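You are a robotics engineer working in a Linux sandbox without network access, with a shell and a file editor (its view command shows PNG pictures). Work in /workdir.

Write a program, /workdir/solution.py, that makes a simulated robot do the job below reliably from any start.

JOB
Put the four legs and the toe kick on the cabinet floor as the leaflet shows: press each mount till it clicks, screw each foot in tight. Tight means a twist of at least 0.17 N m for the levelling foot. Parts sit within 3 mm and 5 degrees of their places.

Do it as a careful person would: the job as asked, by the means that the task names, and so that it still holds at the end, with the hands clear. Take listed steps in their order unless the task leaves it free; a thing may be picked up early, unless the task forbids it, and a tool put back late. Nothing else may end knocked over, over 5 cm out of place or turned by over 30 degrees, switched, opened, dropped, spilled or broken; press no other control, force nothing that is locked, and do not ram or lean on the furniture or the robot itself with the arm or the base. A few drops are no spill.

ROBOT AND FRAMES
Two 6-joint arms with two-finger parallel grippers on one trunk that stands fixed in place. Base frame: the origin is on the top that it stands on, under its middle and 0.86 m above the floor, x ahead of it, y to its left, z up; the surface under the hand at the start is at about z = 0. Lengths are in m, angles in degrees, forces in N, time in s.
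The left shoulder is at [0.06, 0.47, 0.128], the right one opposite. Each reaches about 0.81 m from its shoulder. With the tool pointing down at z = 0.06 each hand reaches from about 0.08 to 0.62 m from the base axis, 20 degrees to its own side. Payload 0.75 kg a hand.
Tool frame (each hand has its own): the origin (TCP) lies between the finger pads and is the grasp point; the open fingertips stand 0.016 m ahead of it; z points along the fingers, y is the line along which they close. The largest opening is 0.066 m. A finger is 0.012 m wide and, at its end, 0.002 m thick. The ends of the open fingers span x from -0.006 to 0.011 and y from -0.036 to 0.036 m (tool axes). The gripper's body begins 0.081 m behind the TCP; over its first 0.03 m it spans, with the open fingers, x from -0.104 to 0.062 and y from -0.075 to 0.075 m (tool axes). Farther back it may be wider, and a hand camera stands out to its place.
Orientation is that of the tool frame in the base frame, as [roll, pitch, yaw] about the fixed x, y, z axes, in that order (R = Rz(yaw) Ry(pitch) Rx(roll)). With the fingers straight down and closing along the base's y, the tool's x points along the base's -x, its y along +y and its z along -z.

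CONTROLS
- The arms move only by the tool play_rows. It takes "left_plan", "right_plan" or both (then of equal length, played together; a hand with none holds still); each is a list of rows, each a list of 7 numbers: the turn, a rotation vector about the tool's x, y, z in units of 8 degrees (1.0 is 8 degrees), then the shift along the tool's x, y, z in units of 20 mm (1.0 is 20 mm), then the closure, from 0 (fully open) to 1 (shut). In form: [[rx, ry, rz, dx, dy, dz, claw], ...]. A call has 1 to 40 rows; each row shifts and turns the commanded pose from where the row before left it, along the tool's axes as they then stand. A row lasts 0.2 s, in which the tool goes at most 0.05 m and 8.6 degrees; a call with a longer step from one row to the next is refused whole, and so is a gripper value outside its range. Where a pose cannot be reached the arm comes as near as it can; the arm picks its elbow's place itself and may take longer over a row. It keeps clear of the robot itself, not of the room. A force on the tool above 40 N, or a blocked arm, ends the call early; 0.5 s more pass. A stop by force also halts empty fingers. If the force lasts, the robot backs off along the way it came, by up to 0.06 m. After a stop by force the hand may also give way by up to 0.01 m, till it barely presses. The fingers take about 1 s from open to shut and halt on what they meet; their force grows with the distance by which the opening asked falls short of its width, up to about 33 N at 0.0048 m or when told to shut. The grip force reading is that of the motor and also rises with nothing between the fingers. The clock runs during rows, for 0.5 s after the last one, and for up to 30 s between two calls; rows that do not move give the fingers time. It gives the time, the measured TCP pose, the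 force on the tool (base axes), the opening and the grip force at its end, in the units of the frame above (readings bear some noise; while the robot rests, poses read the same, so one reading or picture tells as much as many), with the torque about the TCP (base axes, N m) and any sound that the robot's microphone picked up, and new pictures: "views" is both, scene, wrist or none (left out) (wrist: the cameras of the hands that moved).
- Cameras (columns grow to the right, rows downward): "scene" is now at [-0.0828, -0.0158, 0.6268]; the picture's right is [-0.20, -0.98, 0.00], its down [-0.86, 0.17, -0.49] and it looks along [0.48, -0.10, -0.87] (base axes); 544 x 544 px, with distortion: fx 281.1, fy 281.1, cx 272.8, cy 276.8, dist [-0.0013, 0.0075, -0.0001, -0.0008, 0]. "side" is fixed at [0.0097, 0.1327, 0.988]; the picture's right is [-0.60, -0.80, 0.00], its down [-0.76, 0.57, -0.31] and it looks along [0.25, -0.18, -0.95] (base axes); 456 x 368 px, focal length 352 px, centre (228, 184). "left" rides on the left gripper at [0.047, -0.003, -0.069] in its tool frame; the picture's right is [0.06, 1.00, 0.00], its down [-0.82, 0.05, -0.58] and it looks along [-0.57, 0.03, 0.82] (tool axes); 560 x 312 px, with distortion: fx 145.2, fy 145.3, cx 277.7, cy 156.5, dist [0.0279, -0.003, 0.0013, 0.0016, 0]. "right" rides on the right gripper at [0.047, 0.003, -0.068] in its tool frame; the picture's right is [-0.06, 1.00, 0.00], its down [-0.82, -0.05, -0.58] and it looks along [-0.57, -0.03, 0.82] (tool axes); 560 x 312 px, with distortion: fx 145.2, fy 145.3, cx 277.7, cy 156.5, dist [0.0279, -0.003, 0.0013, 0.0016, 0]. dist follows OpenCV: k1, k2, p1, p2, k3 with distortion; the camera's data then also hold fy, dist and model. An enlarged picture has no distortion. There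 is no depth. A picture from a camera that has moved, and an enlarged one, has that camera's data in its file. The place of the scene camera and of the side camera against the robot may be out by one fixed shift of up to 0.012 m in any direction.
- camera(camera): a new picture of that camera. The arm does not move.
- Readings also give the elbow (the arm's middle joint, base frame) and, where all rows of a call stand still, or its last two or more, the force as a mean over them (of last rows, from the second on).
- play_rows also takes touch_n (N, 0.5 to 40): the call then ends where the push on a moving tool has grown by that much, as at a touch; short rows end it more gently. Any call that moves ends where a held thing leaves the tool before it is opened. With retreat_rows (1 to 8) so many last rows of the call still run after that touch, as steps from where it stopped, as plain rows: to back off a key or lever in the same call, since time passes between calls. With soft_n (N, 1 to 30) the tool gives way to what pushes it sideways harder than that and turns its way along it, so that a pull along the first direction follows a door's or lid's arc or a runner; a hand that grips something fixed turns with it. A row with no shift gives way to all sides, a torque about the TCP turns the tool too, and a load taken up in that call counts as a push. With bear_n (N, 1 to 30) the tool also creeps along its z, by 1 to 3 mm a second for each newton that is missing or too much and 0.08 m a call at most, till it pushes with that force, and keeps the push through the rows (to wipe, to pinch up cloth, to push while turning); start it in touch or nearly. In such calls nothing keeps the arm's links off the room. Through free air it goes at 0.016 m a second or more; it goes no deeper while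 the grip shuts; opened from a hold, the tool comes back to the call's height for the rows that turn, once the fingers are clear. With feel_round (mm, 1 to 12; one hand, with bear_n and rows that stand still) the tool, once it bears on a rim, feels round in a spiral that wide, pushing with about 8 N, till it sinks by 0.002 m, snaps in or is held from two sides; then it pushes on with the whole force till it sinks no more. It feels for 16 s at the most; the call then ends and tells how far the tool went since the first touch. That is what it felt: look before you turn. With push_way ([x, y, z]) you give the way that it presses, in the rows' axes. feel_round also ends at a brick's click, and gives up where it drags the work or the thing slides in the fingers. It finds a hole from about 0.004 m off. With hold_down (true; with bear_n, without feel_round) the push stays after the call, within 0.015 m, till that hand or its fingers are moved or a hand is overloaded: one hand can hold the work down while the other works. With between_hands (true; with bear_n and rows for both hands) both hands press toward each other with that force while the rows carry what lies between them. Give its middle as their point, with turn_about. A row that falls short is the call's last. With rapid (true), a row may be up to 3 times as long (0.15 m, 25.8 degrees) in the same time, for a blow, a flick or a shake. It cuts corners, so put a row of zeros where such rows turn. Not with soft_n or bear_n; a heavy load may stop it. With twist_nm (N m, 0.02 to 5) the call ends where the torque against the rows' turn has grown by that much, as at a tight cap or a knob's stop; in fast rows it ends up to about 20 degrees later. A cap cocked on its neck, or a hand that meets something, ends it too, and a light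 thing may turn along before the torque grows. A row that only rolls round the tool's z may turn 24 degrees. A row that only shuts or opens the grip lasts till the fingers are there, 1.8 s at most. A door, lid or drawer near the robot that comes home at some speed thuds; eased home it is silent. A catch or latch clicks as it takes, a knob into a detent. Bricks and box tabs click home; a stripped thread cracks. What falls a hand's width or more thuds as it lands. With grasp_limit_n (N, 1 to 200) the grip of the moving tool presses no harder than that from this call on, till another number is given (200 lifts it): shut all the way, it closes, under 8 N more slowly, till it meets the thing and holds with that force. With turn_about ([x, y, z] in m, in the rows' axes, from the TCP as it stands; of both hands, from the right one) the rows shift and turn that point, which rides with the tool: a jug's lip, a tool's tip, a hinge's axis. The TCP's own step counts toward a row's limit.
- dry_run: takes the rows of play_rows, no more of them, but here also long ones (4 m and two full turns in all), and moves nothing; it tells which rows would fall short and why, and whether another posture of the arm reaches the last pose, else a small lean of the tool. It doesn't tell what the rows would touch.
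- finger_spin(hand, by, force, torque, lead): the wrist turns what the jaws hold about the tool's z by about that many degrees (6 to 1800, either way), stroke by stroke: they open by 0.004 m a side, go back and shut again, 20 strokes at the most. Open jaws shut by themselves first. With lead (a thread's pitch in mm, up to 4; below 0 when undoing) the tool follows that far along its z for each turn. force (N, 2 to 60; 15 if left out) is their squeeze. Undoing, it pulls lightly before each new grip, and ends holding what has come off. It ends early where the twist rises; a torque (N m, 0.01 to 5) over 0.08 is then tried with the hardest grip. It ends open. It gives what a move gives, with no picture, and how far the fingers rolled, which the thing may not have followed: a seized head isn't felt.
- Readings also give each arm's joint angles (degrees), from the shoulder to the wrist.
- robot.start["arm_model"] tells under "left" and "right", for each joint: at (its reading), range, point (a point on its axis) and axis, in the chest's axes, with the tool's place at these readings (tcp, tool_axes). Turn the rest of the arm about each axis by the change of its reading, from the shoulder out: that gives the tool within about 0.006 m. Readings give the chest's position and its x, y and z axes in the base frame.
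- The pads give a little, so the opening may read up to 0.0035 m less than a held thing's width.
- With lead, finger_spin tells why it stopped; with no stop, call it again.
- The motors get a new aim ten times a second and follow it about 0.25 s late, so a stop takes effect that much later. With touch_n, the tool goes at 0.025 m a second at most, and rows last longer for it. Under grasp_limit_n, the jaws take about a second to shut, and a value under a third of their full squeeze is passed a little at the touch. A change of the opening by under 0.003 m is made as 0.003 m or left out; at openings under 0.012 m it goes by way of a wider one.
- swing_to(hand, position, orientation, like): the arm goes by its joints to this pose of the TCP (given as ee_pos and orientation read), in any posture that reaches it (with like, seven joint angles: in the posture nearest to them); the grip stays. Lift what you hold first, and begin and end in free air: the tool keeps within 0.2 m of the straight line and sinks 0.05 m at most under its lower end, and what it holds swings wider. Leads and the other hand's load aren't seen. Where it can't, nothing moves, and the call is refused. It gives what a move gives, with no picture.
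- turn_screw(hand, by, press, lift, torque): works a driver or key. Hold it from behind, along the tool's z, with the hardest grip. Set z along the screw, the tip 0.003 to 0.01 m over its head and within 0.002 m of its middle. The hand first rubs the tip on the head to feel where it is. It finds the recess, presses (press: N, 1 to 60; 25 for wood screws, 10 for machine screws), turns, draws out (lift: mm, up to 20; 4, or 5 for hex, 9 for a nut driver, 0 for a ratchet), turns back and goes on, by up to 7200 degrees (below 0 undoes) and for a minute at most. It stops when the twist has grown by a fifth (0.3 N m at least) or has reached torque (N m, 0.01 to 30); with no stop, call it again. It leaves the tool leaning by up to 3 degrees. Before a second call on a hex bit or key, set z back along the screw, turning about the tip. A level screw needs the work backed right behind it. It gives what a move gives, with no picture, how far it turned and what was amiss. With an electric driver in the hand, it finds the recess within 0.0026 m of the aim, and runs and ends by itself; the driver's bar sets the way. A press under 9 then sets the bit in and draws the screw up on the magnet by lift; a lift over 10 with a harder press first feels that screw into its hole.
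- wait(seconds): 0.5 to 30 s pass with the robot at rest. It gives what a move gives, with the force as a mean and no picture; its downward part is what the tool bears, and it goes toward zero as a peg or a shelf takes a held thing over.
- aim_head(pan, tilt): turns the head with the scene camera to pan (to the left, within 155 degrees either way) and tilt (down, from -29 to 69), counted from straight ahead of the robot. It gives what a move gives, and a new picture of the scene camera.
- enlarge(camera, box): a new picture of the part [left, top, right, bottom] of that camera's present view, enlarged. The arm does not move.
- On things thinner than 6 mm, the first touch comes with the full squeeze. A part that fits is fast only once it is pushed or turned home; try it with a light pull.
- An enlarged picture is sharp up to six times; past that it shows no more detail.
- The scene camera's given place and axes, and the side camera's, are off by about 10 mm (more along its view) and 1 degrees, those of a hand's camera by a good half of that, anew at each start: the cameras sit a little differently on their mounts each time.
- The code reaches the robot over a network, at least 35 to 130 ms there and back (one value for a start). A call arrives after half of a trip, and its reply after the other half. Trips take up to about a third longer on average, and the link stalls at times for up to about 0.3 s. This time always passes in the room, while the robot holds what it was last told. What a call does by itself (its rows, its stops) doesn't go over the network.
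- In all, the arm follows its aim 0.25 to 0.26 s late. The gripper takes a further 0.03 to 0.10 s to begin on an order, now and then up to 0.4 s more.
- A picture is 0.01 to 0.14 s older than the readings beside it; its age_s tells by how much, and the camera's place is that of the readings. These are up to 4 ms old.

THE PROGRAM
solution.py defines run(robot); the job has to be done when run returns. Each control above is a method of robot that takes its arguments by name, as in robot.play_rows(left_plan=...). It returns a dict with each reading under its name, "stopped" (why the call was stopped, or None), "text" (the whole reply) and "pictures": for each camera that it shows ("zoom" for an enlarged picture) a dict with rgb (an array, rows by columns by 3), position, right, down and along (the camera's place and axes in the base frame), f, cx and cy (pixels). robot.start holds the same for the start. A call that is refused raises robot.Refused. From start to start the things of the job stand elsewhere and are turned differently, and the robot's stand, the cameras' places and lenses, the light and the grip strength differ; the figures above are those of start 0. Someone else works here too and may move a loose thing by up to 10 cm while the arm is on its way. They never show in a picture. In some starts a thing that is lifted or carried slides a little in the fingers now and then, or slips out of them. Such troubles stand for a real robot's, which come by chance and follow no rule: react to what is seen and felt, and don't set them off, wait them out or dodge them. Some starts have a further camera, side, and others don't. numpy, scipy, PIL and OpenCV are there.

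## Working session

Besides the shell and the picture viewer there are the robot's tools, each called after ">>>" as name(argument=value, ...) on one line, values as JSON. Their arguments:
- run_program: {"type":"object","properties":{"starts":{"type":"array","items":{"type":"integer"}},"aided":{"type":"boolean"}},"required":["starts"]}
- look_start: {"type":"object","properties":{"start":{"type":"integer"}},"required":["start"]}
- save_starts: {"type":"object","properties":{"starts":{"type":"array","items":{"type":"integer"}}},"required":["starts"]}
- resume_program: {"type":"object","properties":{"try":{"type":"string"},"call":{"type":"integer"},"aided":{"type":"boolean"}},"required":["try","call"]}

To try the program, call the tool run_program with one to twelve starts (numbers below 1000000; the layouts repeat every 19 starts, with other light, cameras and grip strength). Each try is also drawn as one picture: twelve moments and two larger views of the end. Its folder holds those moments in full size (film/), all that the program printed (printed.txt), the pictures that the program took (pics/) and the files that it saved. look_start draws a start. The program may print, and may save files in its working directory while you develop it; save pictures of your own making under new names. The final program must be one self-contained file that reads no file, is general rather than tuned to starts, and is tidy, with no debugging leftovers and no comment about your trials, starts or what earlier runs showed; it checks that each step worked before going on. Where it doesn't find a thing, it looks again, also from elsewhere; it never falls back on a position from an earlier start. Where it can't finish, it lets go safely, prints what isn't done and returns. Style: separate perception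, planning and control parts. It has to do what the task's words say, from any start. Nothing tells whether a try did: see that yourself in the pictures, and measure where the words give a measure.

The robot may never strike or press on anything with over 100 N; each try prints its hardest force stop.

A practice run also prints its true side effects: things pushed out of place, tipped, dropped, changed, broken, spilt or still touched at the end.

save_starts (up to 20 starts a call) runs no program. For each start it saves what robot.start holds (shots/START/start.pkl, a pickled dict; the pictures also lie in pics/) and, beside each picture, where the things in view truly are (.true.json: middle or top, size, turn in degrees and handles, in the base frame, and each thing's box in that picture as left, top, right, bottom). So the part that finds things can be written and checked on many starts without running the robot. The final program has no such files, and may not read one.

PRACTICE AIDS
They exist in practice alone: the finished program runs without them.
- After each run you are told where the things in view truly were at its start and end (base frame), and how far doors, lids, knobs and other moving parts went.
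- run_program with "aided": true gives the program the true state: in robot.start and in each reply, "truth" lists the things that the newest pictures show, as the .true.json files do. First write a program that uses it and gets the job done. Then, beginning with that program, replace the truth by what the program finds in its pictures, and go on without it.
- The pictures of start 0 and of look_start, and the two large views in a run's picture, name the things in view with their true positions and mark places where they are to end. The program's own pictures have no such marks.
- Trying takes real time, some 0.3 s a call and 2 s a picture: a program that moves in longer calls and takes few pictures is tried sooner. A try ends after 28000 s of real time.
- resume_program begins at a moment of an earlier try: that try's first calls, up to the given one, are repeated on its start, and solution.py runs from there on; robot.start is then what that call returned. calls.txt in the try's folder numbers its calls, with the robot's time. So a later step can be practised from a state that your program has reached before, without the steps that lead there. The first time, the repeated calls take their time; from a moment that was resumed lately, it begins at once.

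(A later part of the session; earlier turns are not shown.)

>>> run_program(starts=[0,1,2,3,4,5,6,7,8], aided=true)

```text
start 0: the program ran to its end; ended at 175 s after 173 calls; force stops 0; side effects: none; picture: runs/007_start0/film.png
truly, at the start (base frame, m): cabinet floor panel middle [0.291, -0.09, 0.023], turned -90.0 degrees; leg tube middle [0.36, 0.101, 0.054], turned 120.0 degrees; leg tube middle [0.28, -0.284, 0.054], turned -117.0 degrees; leg tube middle [0.258, 0.117, 0.054], turned -136.0 degrees; leg tube middle [0.341, -0.283, 0.054], turned -33.0 degrees; toe kick middle [0.463, -0.09, 0.054], turned -90.0 degrees; leg mount middle [0.15, 0.121, 0.027], turned -136.0 degrees; levelling foot middle [0.419, 0.107, 0.032], turned -90.0 degrees; leg mount middle [0.203, -0.287, 0.035], turned -90.0 degrees; levelling foot middle [0.419, -0.287, 0.032], turned -90.0 degrees; leg mount middle [0.277, 0.193, 0.036], turned -88.0 degrees; levelling foot middle [0.409, 0.187, 0.03], turned 35.0 degrees; leg mount middle [0.205, -0.364, 0.034], turned 117.0 degrees; levelling foot middle [0.473, -0.348, 0.032], turned -90.0 degrees; plinth legs kit board middle [0.335, -0.09, 0.018], turned -90.0 degrees; plinth legs leaflet middle [0.623, -0.094, 0.133], turned -92.0 degrees
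truly, at the end (base frame, m): cabinet floor panel middle [0.291, -0.09, 0.023], turned -90.0 degrees; leg tube middle [0.36, 0.101, 0.054], turned 120.0 degrees; leg tube middle [0.28, -0.284, 0.054], turned -117.0 degrees; leg tube middle [0.258, 0.117, 0.054], turned -136.0 degrees; leg tube middle [0.341, -0.283, 0.054], turned -33.0 degrees; toe kick middle [0.463, -0.09, 0.054], turned -90.0 degrees; leg mount middle [0.15, 0.121, 0.027], turned -136.0 degrees; levelling foot middle [0.419, 0.107, 0.032], turned -90.0 degrees; leg mount middle [0.203, -0.287, 0.035], turned -90.0 degrees; levelling foot middle [0.419, -0.287, 0.032], turned -90.0 degrees; leg mount middle [0.277, 0.193, 0.036], turned -88.0 degrees; levelling foot middle [0.409, 0.187, 0.03], turned 35.0 degrees; leg mount middle [0.205, -0.364, 0.034], turned 117.0 degrees; levelling foot middle [0.473, -0.348, 0.032], turned -90.0 degrees; bored cabinet door middle [0.325, 0.5, 0.01], turned -90.0 degrees; cup hinge middle [0.567, 0.358, 0.022], turned -92.0 degrees

start 1: the program ran to its end; ended at 191 s after 171 calls; force stops 0; side effects: none; picture: runs/007_start1/film.png
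truly, at the start (base frame, m): cabinet floor panel middle [0.238, -0.03, 0.023], turned -180.0 degrees; leg tube middle [0.356, 0.156, 0.054], turned -106.0 degrees; leg tube middle [0.504, -0.267, 0.054], turned -150.0 degrees; leg tube middle [0.351, 0.232, 0.054], turned 145.0 degrees; leg tube middle [0.365, -0.298, 0.054], turned -90.0 degrees; toe kick middle [0.462, -0.04, 0.054], turned -90.0 degrees; leg mount middle [0.181, 0.202, 0.034], turned -2.0 degrees; levelling foot middle [0.419, 0.157, 0.032], turned -90.0 degrees; leg mount middle [0.148, -0.267, 0.02], turned -155.0 degrees; levelling foot middle [0.419, -0.237, 0.032], turned -90.0 degrees; leg mount middle [0.257, 0.218, 0.035], turned -90.0 degrees; levelling foot middle [0.473, 0.218, 0.032], turned -90.0 degrees; leg mount middle [0.257, -0.298, 0.035], turned -90.0 degrees; levelling foot middle [0.435, -0.314, 0.031], turned -96.0 degrees; plinth legs kit board middle [0.335, -0.04, 0.018], turned -90.0 degrees; plinth legs leaflet middle [0.635, -0.04, 0.133], turned -90.0 degrees
truly, at the end (base frame, m): cabinet floor panel middle [0.238, -0.03, 0.023], turned -180.0 degrees; leg tube middle [0.356, 0.156, 0.054], turned -106.0 degrees; leg tube middle [0.504, -0.267, 0.054], turned -150.0 degrees; leg tube middle [0.351, 0.232, 0.054], turned 145.0 degrees; leg tube middle [0.365, -0.298, 0.054], turned -90.0 degrees; toe kick middle [0.462, -0.04, 0.054], turned -90.0 degrees; leg mount middle [0.181, 0.202, 0.034], turned -2.0 degrees; levelling foot middle [0.419, 0.157, 0.032], turned -90.0 degrees; leg mount middle [0.148, -0.267, 0.02], turned -155.0 degrees; levelling foot middle [0.419, -0.237, 0.032], turned -90.0 degrees; leg mount middle [0.257, 0.218, 0.035], turned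 -90.0 degrees; levelling foot middle [0.473, 0.218, 0.032], turned -90.0 degrees; leg mount middle [0.257, -0.298, 0.035], turned -90.0 degrees; levelling foot middle [0.435, -0.314, 0.031], turned -96.0 degrees; bored cabinet door middle [0.325, 0.55, 0.01], turned -90.0 degrees; cup hinge middle [0.567, 0.408, 0.022], turned -92.0 degrees

start 2: the program ran to its end; ended at 176 s after 174 calls; force stops 0; side effects: none; picture: runs/007_start2/film.png
truly, at the start (base frame, m): cabinet floor panel middle [0.341, -0.04, 0.023], turned -90.0 degrees; leg tube middle [0.386, 0.158, 0.054], turned 119.0 degrees; leg tube middle [0.361, -0.237, 0.054], turned -90.0 degrees; leg tube middle [0.38, 0.222, 0.054], turned -171.0 degrees; leg tube middle [0.443, -0.303, 0.054], turned -66.0 degrees; toe kick middle [0.512, -0.04, 0.054], turned -90.0 degrees; leg mount middle [0.197, 0.159, 0.02], turned 99.0 degrees; levelling foot middle [0.3, 0.187, 0.03], turned -105.0 degrees; leg mount middle [0.221, -0.286, 0.034], turned -142.0 degrees; levelling foot middle [0.469, -0.237, 0.032], turned -90.0 degrees; leg mount middle [0.294, 0.279, 0.024], turned -168.0 degrees; levelling foot middle [0.523, 0.218, 0.032], turned -90.0 degrees; leg mount middle [0.361, -0.307, 0.034], turned -60.0 degrees; levelling foot middle [0.523, -0.298, 0.032], turned -90.0 degrees; plinth legs kit board middle [0.385, -0.04, 0.018], turned -90.0 degrees; plinth legs leaflet middle [0.679, -0.001, 0.133], turned -91.0 degrees
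truly, at the end (base frame, m): cabinet floor panel middle [0.341, -0.04, 0.023], turned -90.0 degrees; leg tube middle [0.386, 0.158, 0.054], turned 119.0 degrees; leg tube middle [0.361, -0.237, 0.054], turned -90.0 degrees; leg tube middle [0.38, 0.222, 0.054], turned -171.0 degrees; leg tube middle [0.443, -0.303, 0.054], turned -66.0 degrees; toe kick middle [0.512, -0.04, 0.054], turned -90.0 degrees; leg mount middle [0.197, 0.159, 0.02], turned 99.0 degrees; levelling foot middle [0.3, 0.187, 0.03], turned -105.0 degrees; leg mount middle [0.221, -0.286, 0.034], turned -142.0 degrees; levelling foot middle [0.469, -0.237, 0.032], turned -90.0 degrees; leg mount middle [0.294, 0.279, 0.024], turned -168.0 degrees; levelling foot middle [0.523, 0.218, 0.032], turned -90.0 degrees; leg mount middle [0.361, -0.307, 0.034], turned -60.0 degrees; levelling foot middle [0.523, -0.298, 0.032], turned -90.0 degrees; bored cabinet door middle [0.375, 0.55, 0.01], turned -90.0 degrees

start 3: the program ran to its end; ended at 184 s after 170 calls; force stops 0; side effects: none; picture: runs/007_start3/film.png
truly, at the start (base frame, m): cabinet floor panel middle [0.291, 0.06, 0.023], turned -90.0 degrees; leg tube middle [0.478, 0.264, 0.054], turned -90.0 degrees; leg tube middle [0.266, -0.121, 0.054], turned 114.0 degrees; leg tube middle [0.323, 0.334, 0.054], turned -80.0 degrees; leg tube middle [0.359, -0.179, 0.054], turned -54.0 degrees; toe kick middle [0.462, 0.06, 0.054], turned -90.0 degrees; leg mount middle [0.17, 0.29, 0.034], turned -55.0 degrees; levelling foot middle [0.419, 0.257, 0.032], turned -90.0 degrees; leg mount middle [0.147, -0.19, 0.02], turned -104.0 degrees; levelling foot middle [0.419, -0.137, 0.032], turned -90.0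 degrees; leg mount middle [0.293, 0.251, 0.034], turned 1.0 degrees; levelling foot middle [0.473, 0.318, 0.032], turned -90.0 degrees; leg mount middle [0.257, -0.198, 0.035], turned -90.0 degrees; levelling foot middle [0.519, -0.195, 0.021], turned -155.0 degrees; plinth legs kit board middle [0.335, 0.06, 0.018], turned -90.0 degrees; cup hinge middle [0.57, 0.435, 0.022], turned -95.0 degrees
truly, at the end (base frame, m): cabinet floor panel middle [0.291, 0.06, 0.023], turned -90.0 degrees; leg tube middle [0.478, 0.264, 0.054], turned -90.0 degrees; leg tube middle [0.266, -0.121, 0.054], turned 114.0 degrees; leg tube middle [0.323, 0.334, 0.054], turned -80.0 degrees; leg tube middle [0.359, -0.179, 0.054], turned -54.0 degrees; toe kick middle [0.462, 0.06, 0.054], turned -90.0 degrees; leg mount middle [0.17, 0.29, 0.034], turned -55.0 degrees; levelling foot middle [0.419, 0.257, 0.032], turned -90.0 degrees; leg mount middle [0.147, -0.19, 0.02], turned -104.0 degrees; levelling foot middle [0.419, -0.137, 0.032], turned -90.0 degrees; leg mount middle [0.293, 0.251, 0.034], turned 1.0 degrees; levelling foot middle [0.473, 0.318, 0.032], turned -90.0 degrees; leg mount middle [0.257, -0.198, 0.035], turned -90.0 degrees; levelling foot middle [0.519, -0.195, 0.021], turned -155.0 degrees; bored cabinet door middle [0.325, 0.65, 0.01], turned -90.0 degrees; cup hinge middle [0.57, 0.435, 0.022], turned -95.0 degrees

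start 4: the program ran to its end; ended at 164 s after 155 calls; force stops 0; side effects: none; picture: runs/007_start4/film.png
truly, at the start (base frame, m): cabinet floor panel middle [0.291, 0.01, 0.023], turned -90.0 degrees; leg tube middle [0.318, 0.242, 0.054], turned -175.0 degrees; leg tube middle [0.33, -0.207, 0.054], turned -113.0 degrees; leg tube middle [0.268, 0.183, 0.054], turned 70.0 degrees; leg tube middle [0.386, -0.255, 0.054], turned 100.0 degrees; toe kick middle [0.462, 0.01, 0.054], turned -90.0 degrees; leg mount middle [0.15, 0.216, 0.02], turned 49.0 degrees; levelling foot middle [0.419, 0.207, 0.032], turned -90.0 degrees; leg mount middle [0.167, -0.253, 0.034], turned 147.0 degrees; levelling foot middle [0.419, -0.187, 0.032], turned -90.0 degrees; leg mount middle [0.257, 0.268, 0.035], turned -90.0 degrees; levelling foot middle [0.465, 0.33, 0.017], turned 128.0 degrees; leg mount middle [0.257, -0.248, 0.035], turned -90.0 degrees; levelling foot middle [0.473, -0.248, 0.032], turned -90.0 degrees; plinth legs kit board middle [0.335, 0.01, 0.018], turned -90.0 degrees; plinth legs leaflet middle [0.633, -0.014, 0.133], turned -91.0 degrees
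truly, at the end (base frame, m): cabinet floor panel middle [0.291, 0.01, 0.023], turned -90.0 degrees; leg tube middle [0.318, 0.242, 0.054], turned -175.0 degrees; leg tube middle [0.33, -0.207, 0.054], turned -113.0 degrees; leg tube middle [0.268, 0.183, 0.054], turned 70.0 degrees; leg tube middle [0.386, -0.255, 0.054], turned 100.0 degrees; toe kick middle [0.462, 0.01, 0.054], turned -90.0 degrees; leg mount middle [0.15, 0.216, 0.02], turned 49.0 degrees; levelling foot middle [0.419, 0.207, 0.032], turned -90.0 degrees; leg mount middle [0.167, -0.253, 0.034], turned 147.0 degrees; levelling foot middle [0.419, -0.187, 0.032], turned -90.0 degrees; leg mount middle [0.257, 0.268, 0.035], turned -90.0 degrees; levelling foot middle [0.465, 0.33, 0.017], turned 128.0 degrees; leg mount middle [0.257, -0.248, 0.035], turned -90.0 degrees; levelling foot middle [0.473, -0.248, 0.032], turned -90.0 degrees; bored cabinet door middle [0.325, 0.6, 0.01], turned -90.0 degrees; cup hinge middle [0.567, 0.458, 0.022], turned -92.0 degrees

start 5: the program ran to its end; ended at 165 s after 154 calls; force stops 0; side effects: none; picture: runs/007_start5/film.png
truly, at the start (base frame, m): cabinet floor panel middle [0.228, 0.022, 0.023], turned 81.0 degrees; leg tube middle [0.34, 0.224, 0.054], turned 113.0 degrees; leg tube middle [0.325, -0.192, 0.054], turned -40.0 degrees; leg tube middle [0.366, 0.27, 0.054], turned -92.0 degrees; leg tube middle [0.317, -0.259, 0.054], turned -91.0 degrees; toe kick middle [0.453, 0.008, 0.054], turned -92.0 degrees; leg mount middle [0.17, 0.238, 0.034], turned -69.0 degrees; levelling foot middle [0.418, 0.207, 0.032], turned -92.0 degrees; leg mount middle [0.186, -0.179, 0.035], turned -92.0 degrees; levelling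 foot middle [0.402, -0.187, 0.032], turned -92.0 degrees; leg mount middle [0.258, 0.274, 0.035], turned -92.0 degrees; levelling foot middle [0.474, 0.265, 0.032], turned -92.0 degrees; leg mount middle [0.238, -0.242, 0.035], turned -92.0 degrees; levelling foot middle [0.454, -0.25, 0.032], turned -92.0 degrees; plinth legs kit board middle [0.326, 0.013, 0.018], turned -92.0 degrees; plinth legs leaflet middle [0.635, 0.01, 0.133], turned -90.0 degrees
truly, at the end (base frame, m): cabinet floor panel middle [0.228, 0.022, 0.023], turned 81.0 degrees; leg tube middle [0.34, 0.224, 0.054], turned 113.0 degrees; leg tube middle [0.325, -0.192, 0.054], turned -40.0 degrees; leg tube middle [0.366, 0.27, 0.054], turned -92.0 degrees; leg tube middle [0.317, -0.259, 0.054], turned -91.0 degrees; toe kick middle [0.453, 0.008, 0.054], turned -92.0 degrees; leg mount middle [0.17, 0.238, 0.034], turned -69.0 degrees; levelling foot middle [0.418, 0.207, 0.032], turned -92.0 degrees; leg mount middle [0.186, -0.179, 0.035], turned -92.0 degrees; levelling foot middle [0.402, -0.187, 0.032], turned -92.0 degrees; leg mount middle [0.258, 0.274, 0.035], turned -92.0 degrees; levelling foot middle [0.474, 0.265, 0.032], turned -92.0 degrees; leg mount middle [0.238, -0.242, 0.035], turned -92.0 degrees; levelling foot middle [0.454, -0.25, 0.032], turned -92.0 degrees; bored cabinet door middle [0.325, 0.6, 0.01], turned -90.0 degrees; cup hinge middle [0.567, 0.458, 0.022], turned -92.0 degrees

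start 6: the program ran to its end; ended at 156 s after 142 calls; force stops 0; side effects: none; picture: runs/007_start6/film.png
truly, at the start (base frame, m): cabinet floor panel middle [0.279, 0.008, 0.023], turned -92.0 degrees; leg tube middle [0.323, 0.184, 0.054], turned 103.0 degrees; leg tube middle [0.281, -0.172, 0.054], turned -8.0 degrees; leg tube middle [0.388, 0.249, 0.054], turned 139.0 degrees; leg tube middle [0.345, -0.253, 0.054], turned -92.0 degrees; toe kick middle [0.45, 0.002, 0.054], turned -92.0 degrees; leg mount middle [0.224, 0.205, 0.034], turned 82.0 degrees; levelling foot middle [0.457, 0.221, 0.031], turned -14.0 degrees; leg mount middle [0.155, -0.253, 0.034], turned -100.0 degrees; levelling foot middle [0.401, -0.193, 0.032], turned -92.0 degrees; leg mount middle [0.271, 0.291, 0.036], turned -19.0 degrees; levelling foot middle [0.452, 0.338, 0.017], turned -4.0 degrees; leg mount middle [0.28, -0.257, 0.034], turned 50.0 degrees; levelling foot middle [0.506, -0.282, 0.017], turned 16.0 degrees; plinth legs kit board middle [0.323, 0.006, 0.018], turned -92.0 degrees; plinth legs leaflet middle [0.624, 0.01, 0.133], turned -90.0 degrees
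truly, at the end (base frame, m): cabinet floor panel middle [0.279, 0.008, 0.023], turned -92.0 degrees; leg tube middle [0.323, 0.184, 0.054], turned 103.0 degrees; leg tube middle [0.281, -0.172, 0.054], turned -8.0 degrees; leg tube middle [0.388, 0.249, 0.054], turned 139.0 degrees; leg tube middle [0.345, -0.253, 0.054], turned -92.0 degrees; toe kick middle [0.45, 0.002, 0.054], turned -92.0 degrees; leg mount middle [0.224, 0.205, 0.034], turned 82.0 degrees; levelling foot middle [0.457, 0.221, 0.031], turned -14.0 degrees; leg mount middle [0.155, -0.253, 0.034], turned -100.0 degrees; levelling foot middle [0.401, -0.193, 0.032], turned -92.0 degrees; leg mount middle [0.271, 0.291, 0.036], turned -19.0 degrees; levelling foot middle [0.452, 0.338, 0.017], turned -4.0 degrees; leg mount middle [0.28, -0.257, 0.034], turned 50.0 degrees; levelling foot middle [0.506, -0.282, 0.017], turned 16.0 degrees; bored cabinet door middle [0.325, 0.6, 0.01], turned -90.0 degrees; cup hinge middle [0.567, 0.458, 0.022], turned -92.0 degrees

start 7: the program ran to its end; ended at 164 s after 155 calls; force stops 0; side effects: none; picture: runs/007_start7/film.png
truly, at the start (base frame, m): cabinet floor panel middle [0.345, 0.016, 0.023], turned -92.0 degrees; leg tube middle [0.37, 0.273, 0.054], turned -151.0 degrees; leg tube middle [0.31, -0.166, 0.054], turned 167.0 degrees; leg tube middle [0.427, 0.272, 0.054], turned -92.0 degrees; leg tube middle [0.372, -0.178, 0.054], turned 87.0 degrees; toe kick middle [0.516, 0.011, 0.054], turned -92.0 degrees; leg mount middle [0.263, 0.216, 0.035], turned -92.0 degrees; levelling foot middle [0.444, 0.211, 0.031], turned -75.0 degrees; leg mount middle [0.195, -0.204, 0.02], turned 71.0 degrees; levelling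 foot middle [0.536, -0.175, 0.03], turned -76.0 degrees; leg mount middle [0.257, 0.292, 0.034], turned -9.0 degrees; levelling foot middle [0.535, 0.268, 0.032], turned -92.0 degrees; leg mount middle [0.302, -0.24, 0.035], turned -92.0 degrees; levelling foot middle [0.477, -0.265, 0.031], turned 7.0 degrees; plinth legs kit board middle [0.388, 0.015, 0.018], turned -92.0 degrees; plinth legs leaflet middle [0.685, 0.01, 0.133], turned -90.0 degrees
truly, at the end (base frame, m): cabinet floor panel middle [0.345, 0.016, 0.023], turned -92.0 degrees; leg tube middle [0.37, 0.273, 0.054], turned -151.0 degrees; leg tube middle [0.31, -0.166, 0.054], turned 167.0 degrees; leg tube middle [0.427, 0.272, 0.054], turned -92.0 degrees; leg tube middle [0.372, -0.178, 0.054], turned 87.0 degrees; toe kick middle [0.516, 0.011, 0.054], turned -92.0 degrees; leg mount middle [0.263, 0.216, 0.035], turned -92.0 degrees; levelling foot middle [0.444, 0.211, 0.031], turned -75.0 degrees; leg mount middle [0.195, -0.204, 0.02], turned 71.0 degrees; levelling foot middle [0.536, -0.175, 0.03], turned -76.0 degrees; leg mount middle [0.257, 0.292, 0.034], turned -9.0 degrees; levelling foot middle [0.535, 0.268, 0.032], turned -92.0 degrees; leg mount middle [0.302, -0.24, 0.035], turned -92.0 degrees; levelling foot middle [0.477, -0.265, 0.031], turned 7.0 degrees; bored cabinet door middle [0.375, 0.6, 0.01], turned -90.0 degrees

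start 8: the program ran to its end; ended at 280 s after 244 calls; force stops 0; side effects: none; picture: runs/007_start8/film.png
truly, at the start (base frame, m): cabinet floor panel middle [0.283, 0.06, 0.023], turned -91.0 degrees; leg tube middle [0.339, 0.246, 0.054], turned 85.0 degrees; leg tube middle [0.337, -0.123, 0.054], turned 48.0 degrees; leg tube middle [0.357, 0.334, 0.054], turned -172.0 degrees; leg tube middle [0.268, -0.116, 0.054], turned 175.0 degrees; toe kick middle [0.455, 0.056, 0.054], turned -91.0 degrees; leg mount middle [0.2, 0.258, 0.035], turned -91.0 degrees; levelling foot middle [0.415, 0.254, 0.032], turned -91.0 degrees; leg mount middle [0.158, -0.179, 0.034], turned 156.0 degrees; levelling foot middle [0.385, -0.198, 0.03], turned -86.0 degrees; leg mount middle [0.255, 0.318, 0.035], turned -91.0 degrees; levelling foot middle [0.498, 0.325, 0.032], turned -158.0 degrees; leg mount middle [0.244, -0.198, 0.035], turned -91.0 degrees; levelling foot middle [0.488, -0.203, 0.031], turned -7.0 degrees; plinth legs kit board middle [0.327, 0.059, 0.018], turned -91.0 degrees; plinth legs leaflet middle [0.635, 0.06, 0.133], turned -90.0 degrees
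truly, at the end (base frame, m): cabinet floor panel middle [0.283, 0.06, 0.023], turned -91.0 degrees; leg tube middle [0.339, 0.246, 0.054], turned 85.0 degrees; leg tube middle [0.337, -0.123, 0.054], turned 48.0 degrees; leg tube middle [0.357, 0.334, 0.054], turned -172.0 degrees; leg tube middle [0.268, -0.116, 0.054], turned 175.0 degrees; toe kick middle [0.455, 0.056, 0.054], turned -91.0 degrees; leg mount middle [0.2, 0.258, 0.035], turned -91.0 degrees; levelling foot middle [0.415, 0.254, 0.032], turned -91.0 degrees; leg mount middle [0.158, -0.179, 0.034], turned 156.0 degrees; levelling foot middle [0.385, -0.198, 0.03], turned -86.0 degrees; leg mount middle [0.255, 0.318, 0.035], turned -91.0 degrees; levelling foot middle [0.498, 0.325, 0.032], turned -158.0 degrees; leg mount middle [0.244, -0.198, 0.035], turned -91.0 degrees; levelling foot middle [0.488, -0.203, 0.031], turned -7.0 degrees; bored cabinet door middle [0.325, 0.65, 0.01], turned -90.0 degrees; cup hinge middle [0.57, 0.435, 0.022], turned -95.0 degrees
```

```bash
cd /workdir && ls && cat lib.py
```

```text
__pycache__
cal1.py
cal1.txt
cal2.py
cal3.py
cal4.py
cal_0.pkl
cal_11.pkl
cal_4.pkl
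lib.py
lst.py
mont.py
pics
runs
shots
solution.py
srv.py
start0
view
vis.py
import numpy as np, pickle, time
from scipy.spatial.transform import Rotation as Rot
def rot(v): return Rot.from_rotvec(v).as_matrix()
def rotvec(R): return Rot.from_matrix(R[:3,:3]).as_rotvec()
def frame(R=None,p=(0,0,0)):
    T=np.eye(4); T[:3,3]=p
    if R is not None: T[:3,:3]=R
    return T
def inv(T): return frame(T[:3,:3].T,-T[:3,:3].T@T[:3,3])
def Rx(a): c,s=np.cos(a),np.sin(a); return np.array([[1,0,0],[0,c,-s],[0,s,c]])
def Ry(a): c,s=np.cos(a),np.sin(a); return np.array([[c,0,s],[0,1,0],[-s,0,c]])
def Rz(a): c,s=np.cos(a),np.sin(a); return np.array([[c,-s,0],[s,c,0],[0,0,1]])
rad=np.radians; deg=np.degrees
SG={'left':-1,'right':1}
def fk(h,q,all=False):
    T=frame(None,[0.06,-0.47*SG[h],0.128]); out=[]
    for Rj,a,t in zip((Rz,Ry,Ry,Rz,Ry,Rz),q,([0,0,0],[.05955,0,.3],[0,0,0],[0,0,.3],[0,0,0],[0,0,.1997])):
        T=T@frame(Rj(a)); out.append(T); T=T@frame(None,t)
    return (T,out) if all else T
def jac(h,q):
    T,fr=fk(h,q,True); J=np.zeros((6,6))
    for i,(F,k) in enumerate(zip(fr,(2,1,1,2,1,2))):
        a=F[:3,k]; J[:3,i]=np.cross(a,T[:3,3]-F[:3,3]); J[3:,i]=a
    return J
def ik(h,T):
    w=T[:3,3]-.1997*T[:3,2]-[0.06,-0.47*SG[h],0.128]
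    q1=np.arctan2(w[1],w[0]); r=np.hypot(w[0],w[1]); d=np.linalg.norm(w); L=np.hypot(.05955,.3); o=np.arctan2(.05955,.3)
    c=(d*d-L*L-.09)/(2*L*.3)
    if abs(c)>1: return None
    e=np.arccos(c); q2=np.arctan2(r,w[2])-np.arctan2(.3*np.sin(e),L+.3*np.cos(e))-o; q3=e+o
    M=(Rz(q1)@Ry(q2+q3)).T@T[:3,:3]
    return np.array([q1,q2,q3,np.arctan2(M[1,2],M[0,2]),np.arccos(M[2,2]),np.arctan2(M[2,1],-M[2,0])])
def rpose(r,h): return frame(Rot.from_euler('xyz',r[h+'_orientation'],degrees=True).as_matrix(),r[h+'_ee_pos'])
def rjoints(r,h):
    a=rad(r[h+'_joint angles']); s=SG[h]
    return np.array([s*a[0],a[1],a[3],s*a[4],a[5],s*a[6]])
def down(p,yaw=0,pitch=0,roll=0): return frame(Rz(rad(yaw))@Ry(np.pi)@Ry(rad(pitch))@Rx(rad(roll)),p)
def rows(T0,T1,claw,step=0.02,n=None,dstep=8):
    dv=rotvec(T0[:3,:3].T@T1[:3,:3]); dp=T1[:3,3]-T0[:3,3]
    n=n or int(max(1,np.ceil(np.linalg.norm(dp)/step),np.ceil(deg(np.linalg.norm(dv))/dstep)))
    out=[];R=T0[:3,:3]
    for i in range(n):
        out.append([float(x) for x in list(deg(dv/n)/8)+list(R.T@dp/n/0.02)+[claw]]); R=R@rot(dv/n)
    return out
class Hand:
    def __init__(s,robot,h):
        s.robot=robot;s.h=h;s.r=robot.start;s.cmd=rpose(s.r,h);s.claw=0
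    def swing(s,T):
        s.r=s.robot.swing_to(hand=s.h,position=[float(x) for x in T[:3,3]],orientation=[float(x) for x in Rot.from_matrix(T[:3,:3]).as_euler('xyz',degrees=True)]); s.cmd=T.copy(); return s.r
    def play(s,plan,**k):
        s.r=s.robot.play_rows(**{s.h+'_plan':plan},**k); return s.r
    def go(s,T,step=0.02,n=None,**k):
        s.play(rows(s.cmd,T,s.claw,step,n),**k); s.cmd=T.copy(); return s.r
    def grip(s,c,**k):
        s.claw=c; return s.play([[0,0,0,0,0,0,c]],**k)
    @property
    def T(s): return rpose(s.r,s.h)
    def show(s,tag=''):
        r=s.r;h=s.h
        print(tag,r['time'],r[h+'_ee_pos'],r[h+'_orientation'],'F',r[h+'_ft_force'],r[h+'_wrist_torque'],'gap',r[h+'_finger_gap'],r[h+'_grasp_force'],r['stopped'],{k:v for k,v in r.items() if not k.startswith(('left_','right_','chest','head')) and k not in('text','time','stopped','pictures','truth') and 'joints allow' not in k} or '')
DELTA=rad([.22,.75,.63,.37,.2,.42]); BIAS=np.zeros(6)
def near(q,ref):
    q=q.copy(); q[5]+=2*np.pi*np.round((ref[5]-q[5])/2/np.pi); return q
class Arm(Hand):
    def __init__(s,robot,h):
        super().__init__(robot,h); s.aim=s.q; s.dir=np.zeros(6); s.cal=None
    @property
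    def q(s): return near(ik(s.h,s.T),rjoints(s.r,s.h))
    def plan(s,qs):
        out=[];T0=fk(s.h,s.aim)
        for q in qs:
            T1=fk(s.h,q); out+=rows(T0,T1,s.claw,step=.049,dstep=8.5); T0=T1
        return out
    def follow(s,qs,**k):
        P=s.plan(qs)
        for i in range(0,len(P),40): s.play(P[i:i+40],**k)
        s.aim=qs[-1].copy()
        return s.r
    def jmove(s,q,speed=.04,rest=0,**k):
        d=q-s.q; s.dir=np.where(abs(d)>rad(.05),np.sign(d),s.dir); a=q+BIAS+DELTA*s.dir
        A,B=fk(s.h,s.aim),fk(s.h,a)
        n=int(max(1,np.ceil(1.5*np.linalg.norm(B[:3,3]-A[:3,3])/speed),np.ceil(1.5*deg(abs(a-s.aim).max())/8)))
        t=np.arange(1,n+1)/n; t=t*t*(3-2*t)
        return s.follow([s.aim+(a-s.aim)*x for x in t]+[a]*rest,**k)
    def step(s,q,speed=.005,tol=rad(.03),rest=1,**k):
        e=q-s.q; d=np.where(abs(e)>tol,np.sign(e),0); flip=(d!=0)&(d!=s.dir)
        a0=s.aim+flip*d*DELTA*np.where(s.dir==0,1,2)*.85; s.dir=np.where(d!=0,d,s.dir); a=a0+e*(d!=0)
        n=int(max(1,np.ceil(np.linalg.norm(fk(s.h,q)[:3,3]-s.T[:3,3])/speed),np.ceil(deg(abs(e).max())/4)))
        return s.follow(([a0] if flip.any() and n>1 else [])+[a0+(a-a0)*(i+1)/n for i in range(n)]+[a]*rest,**k)
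def zoom(robot,cam,pic,P,w):
    d=np.asarray(P)-pic['position']; z=d@pic['along']; u,v=pic['cx']+pic['f']*(d@pic['right'])/z,pic['cy']+pic['f']*(d@pic['down'])/z
    H,W=pic['rgb'].shape[:2]; hh=w*H/W; u=np.clip(u,w,W-w); v=np.clip(v,hh,H-hh)
    return robot.enlarge(camera=cam,box=[int(u-w),int(v-hh),int(u+w),int(v+hh)])['pictures']['zoom']
def calposes(h,c):
    sh=np.array([.06,-.47*SG[h]]); az=np.arctan2(*(c[:2]-sh)[::-1]); out=[]
    for spin,pitch,roll,z in [(0,0,0,.21),(80,0,0,.17),(70,22,-18,.17),(0,32,0,.16),(-70,22,18,.17),(-85,0,0,.17),(-20,-18,0,.19)]:
        R=Rz(az)@Ry(-rad(pitch))@Rx(rad(roll))@Ry(np.pi)@Rz(rad(spin*SG[h]))
        look=R@[-.2,0,1]; p=np.r_[c[:2],.032]-look/-look[2]*(z+.069-.032)-R@[.047,0,-.069]
        p[0]=np.clip(p[0],.15,.40); p[2]=z
        for k in range(40):
            q=ik(h,frame(R,p))
            if q is not None and q[2]>rad(35): break
            p[:2]+=(sh-p[:2])/np.linalg.norm(sh-p[:2])*.01
        out.append(q)
    return out
PARK={h:ik(h,down([0.24,-0.42*SG[h],0.28],16*SG[h])) for h in SG}
```

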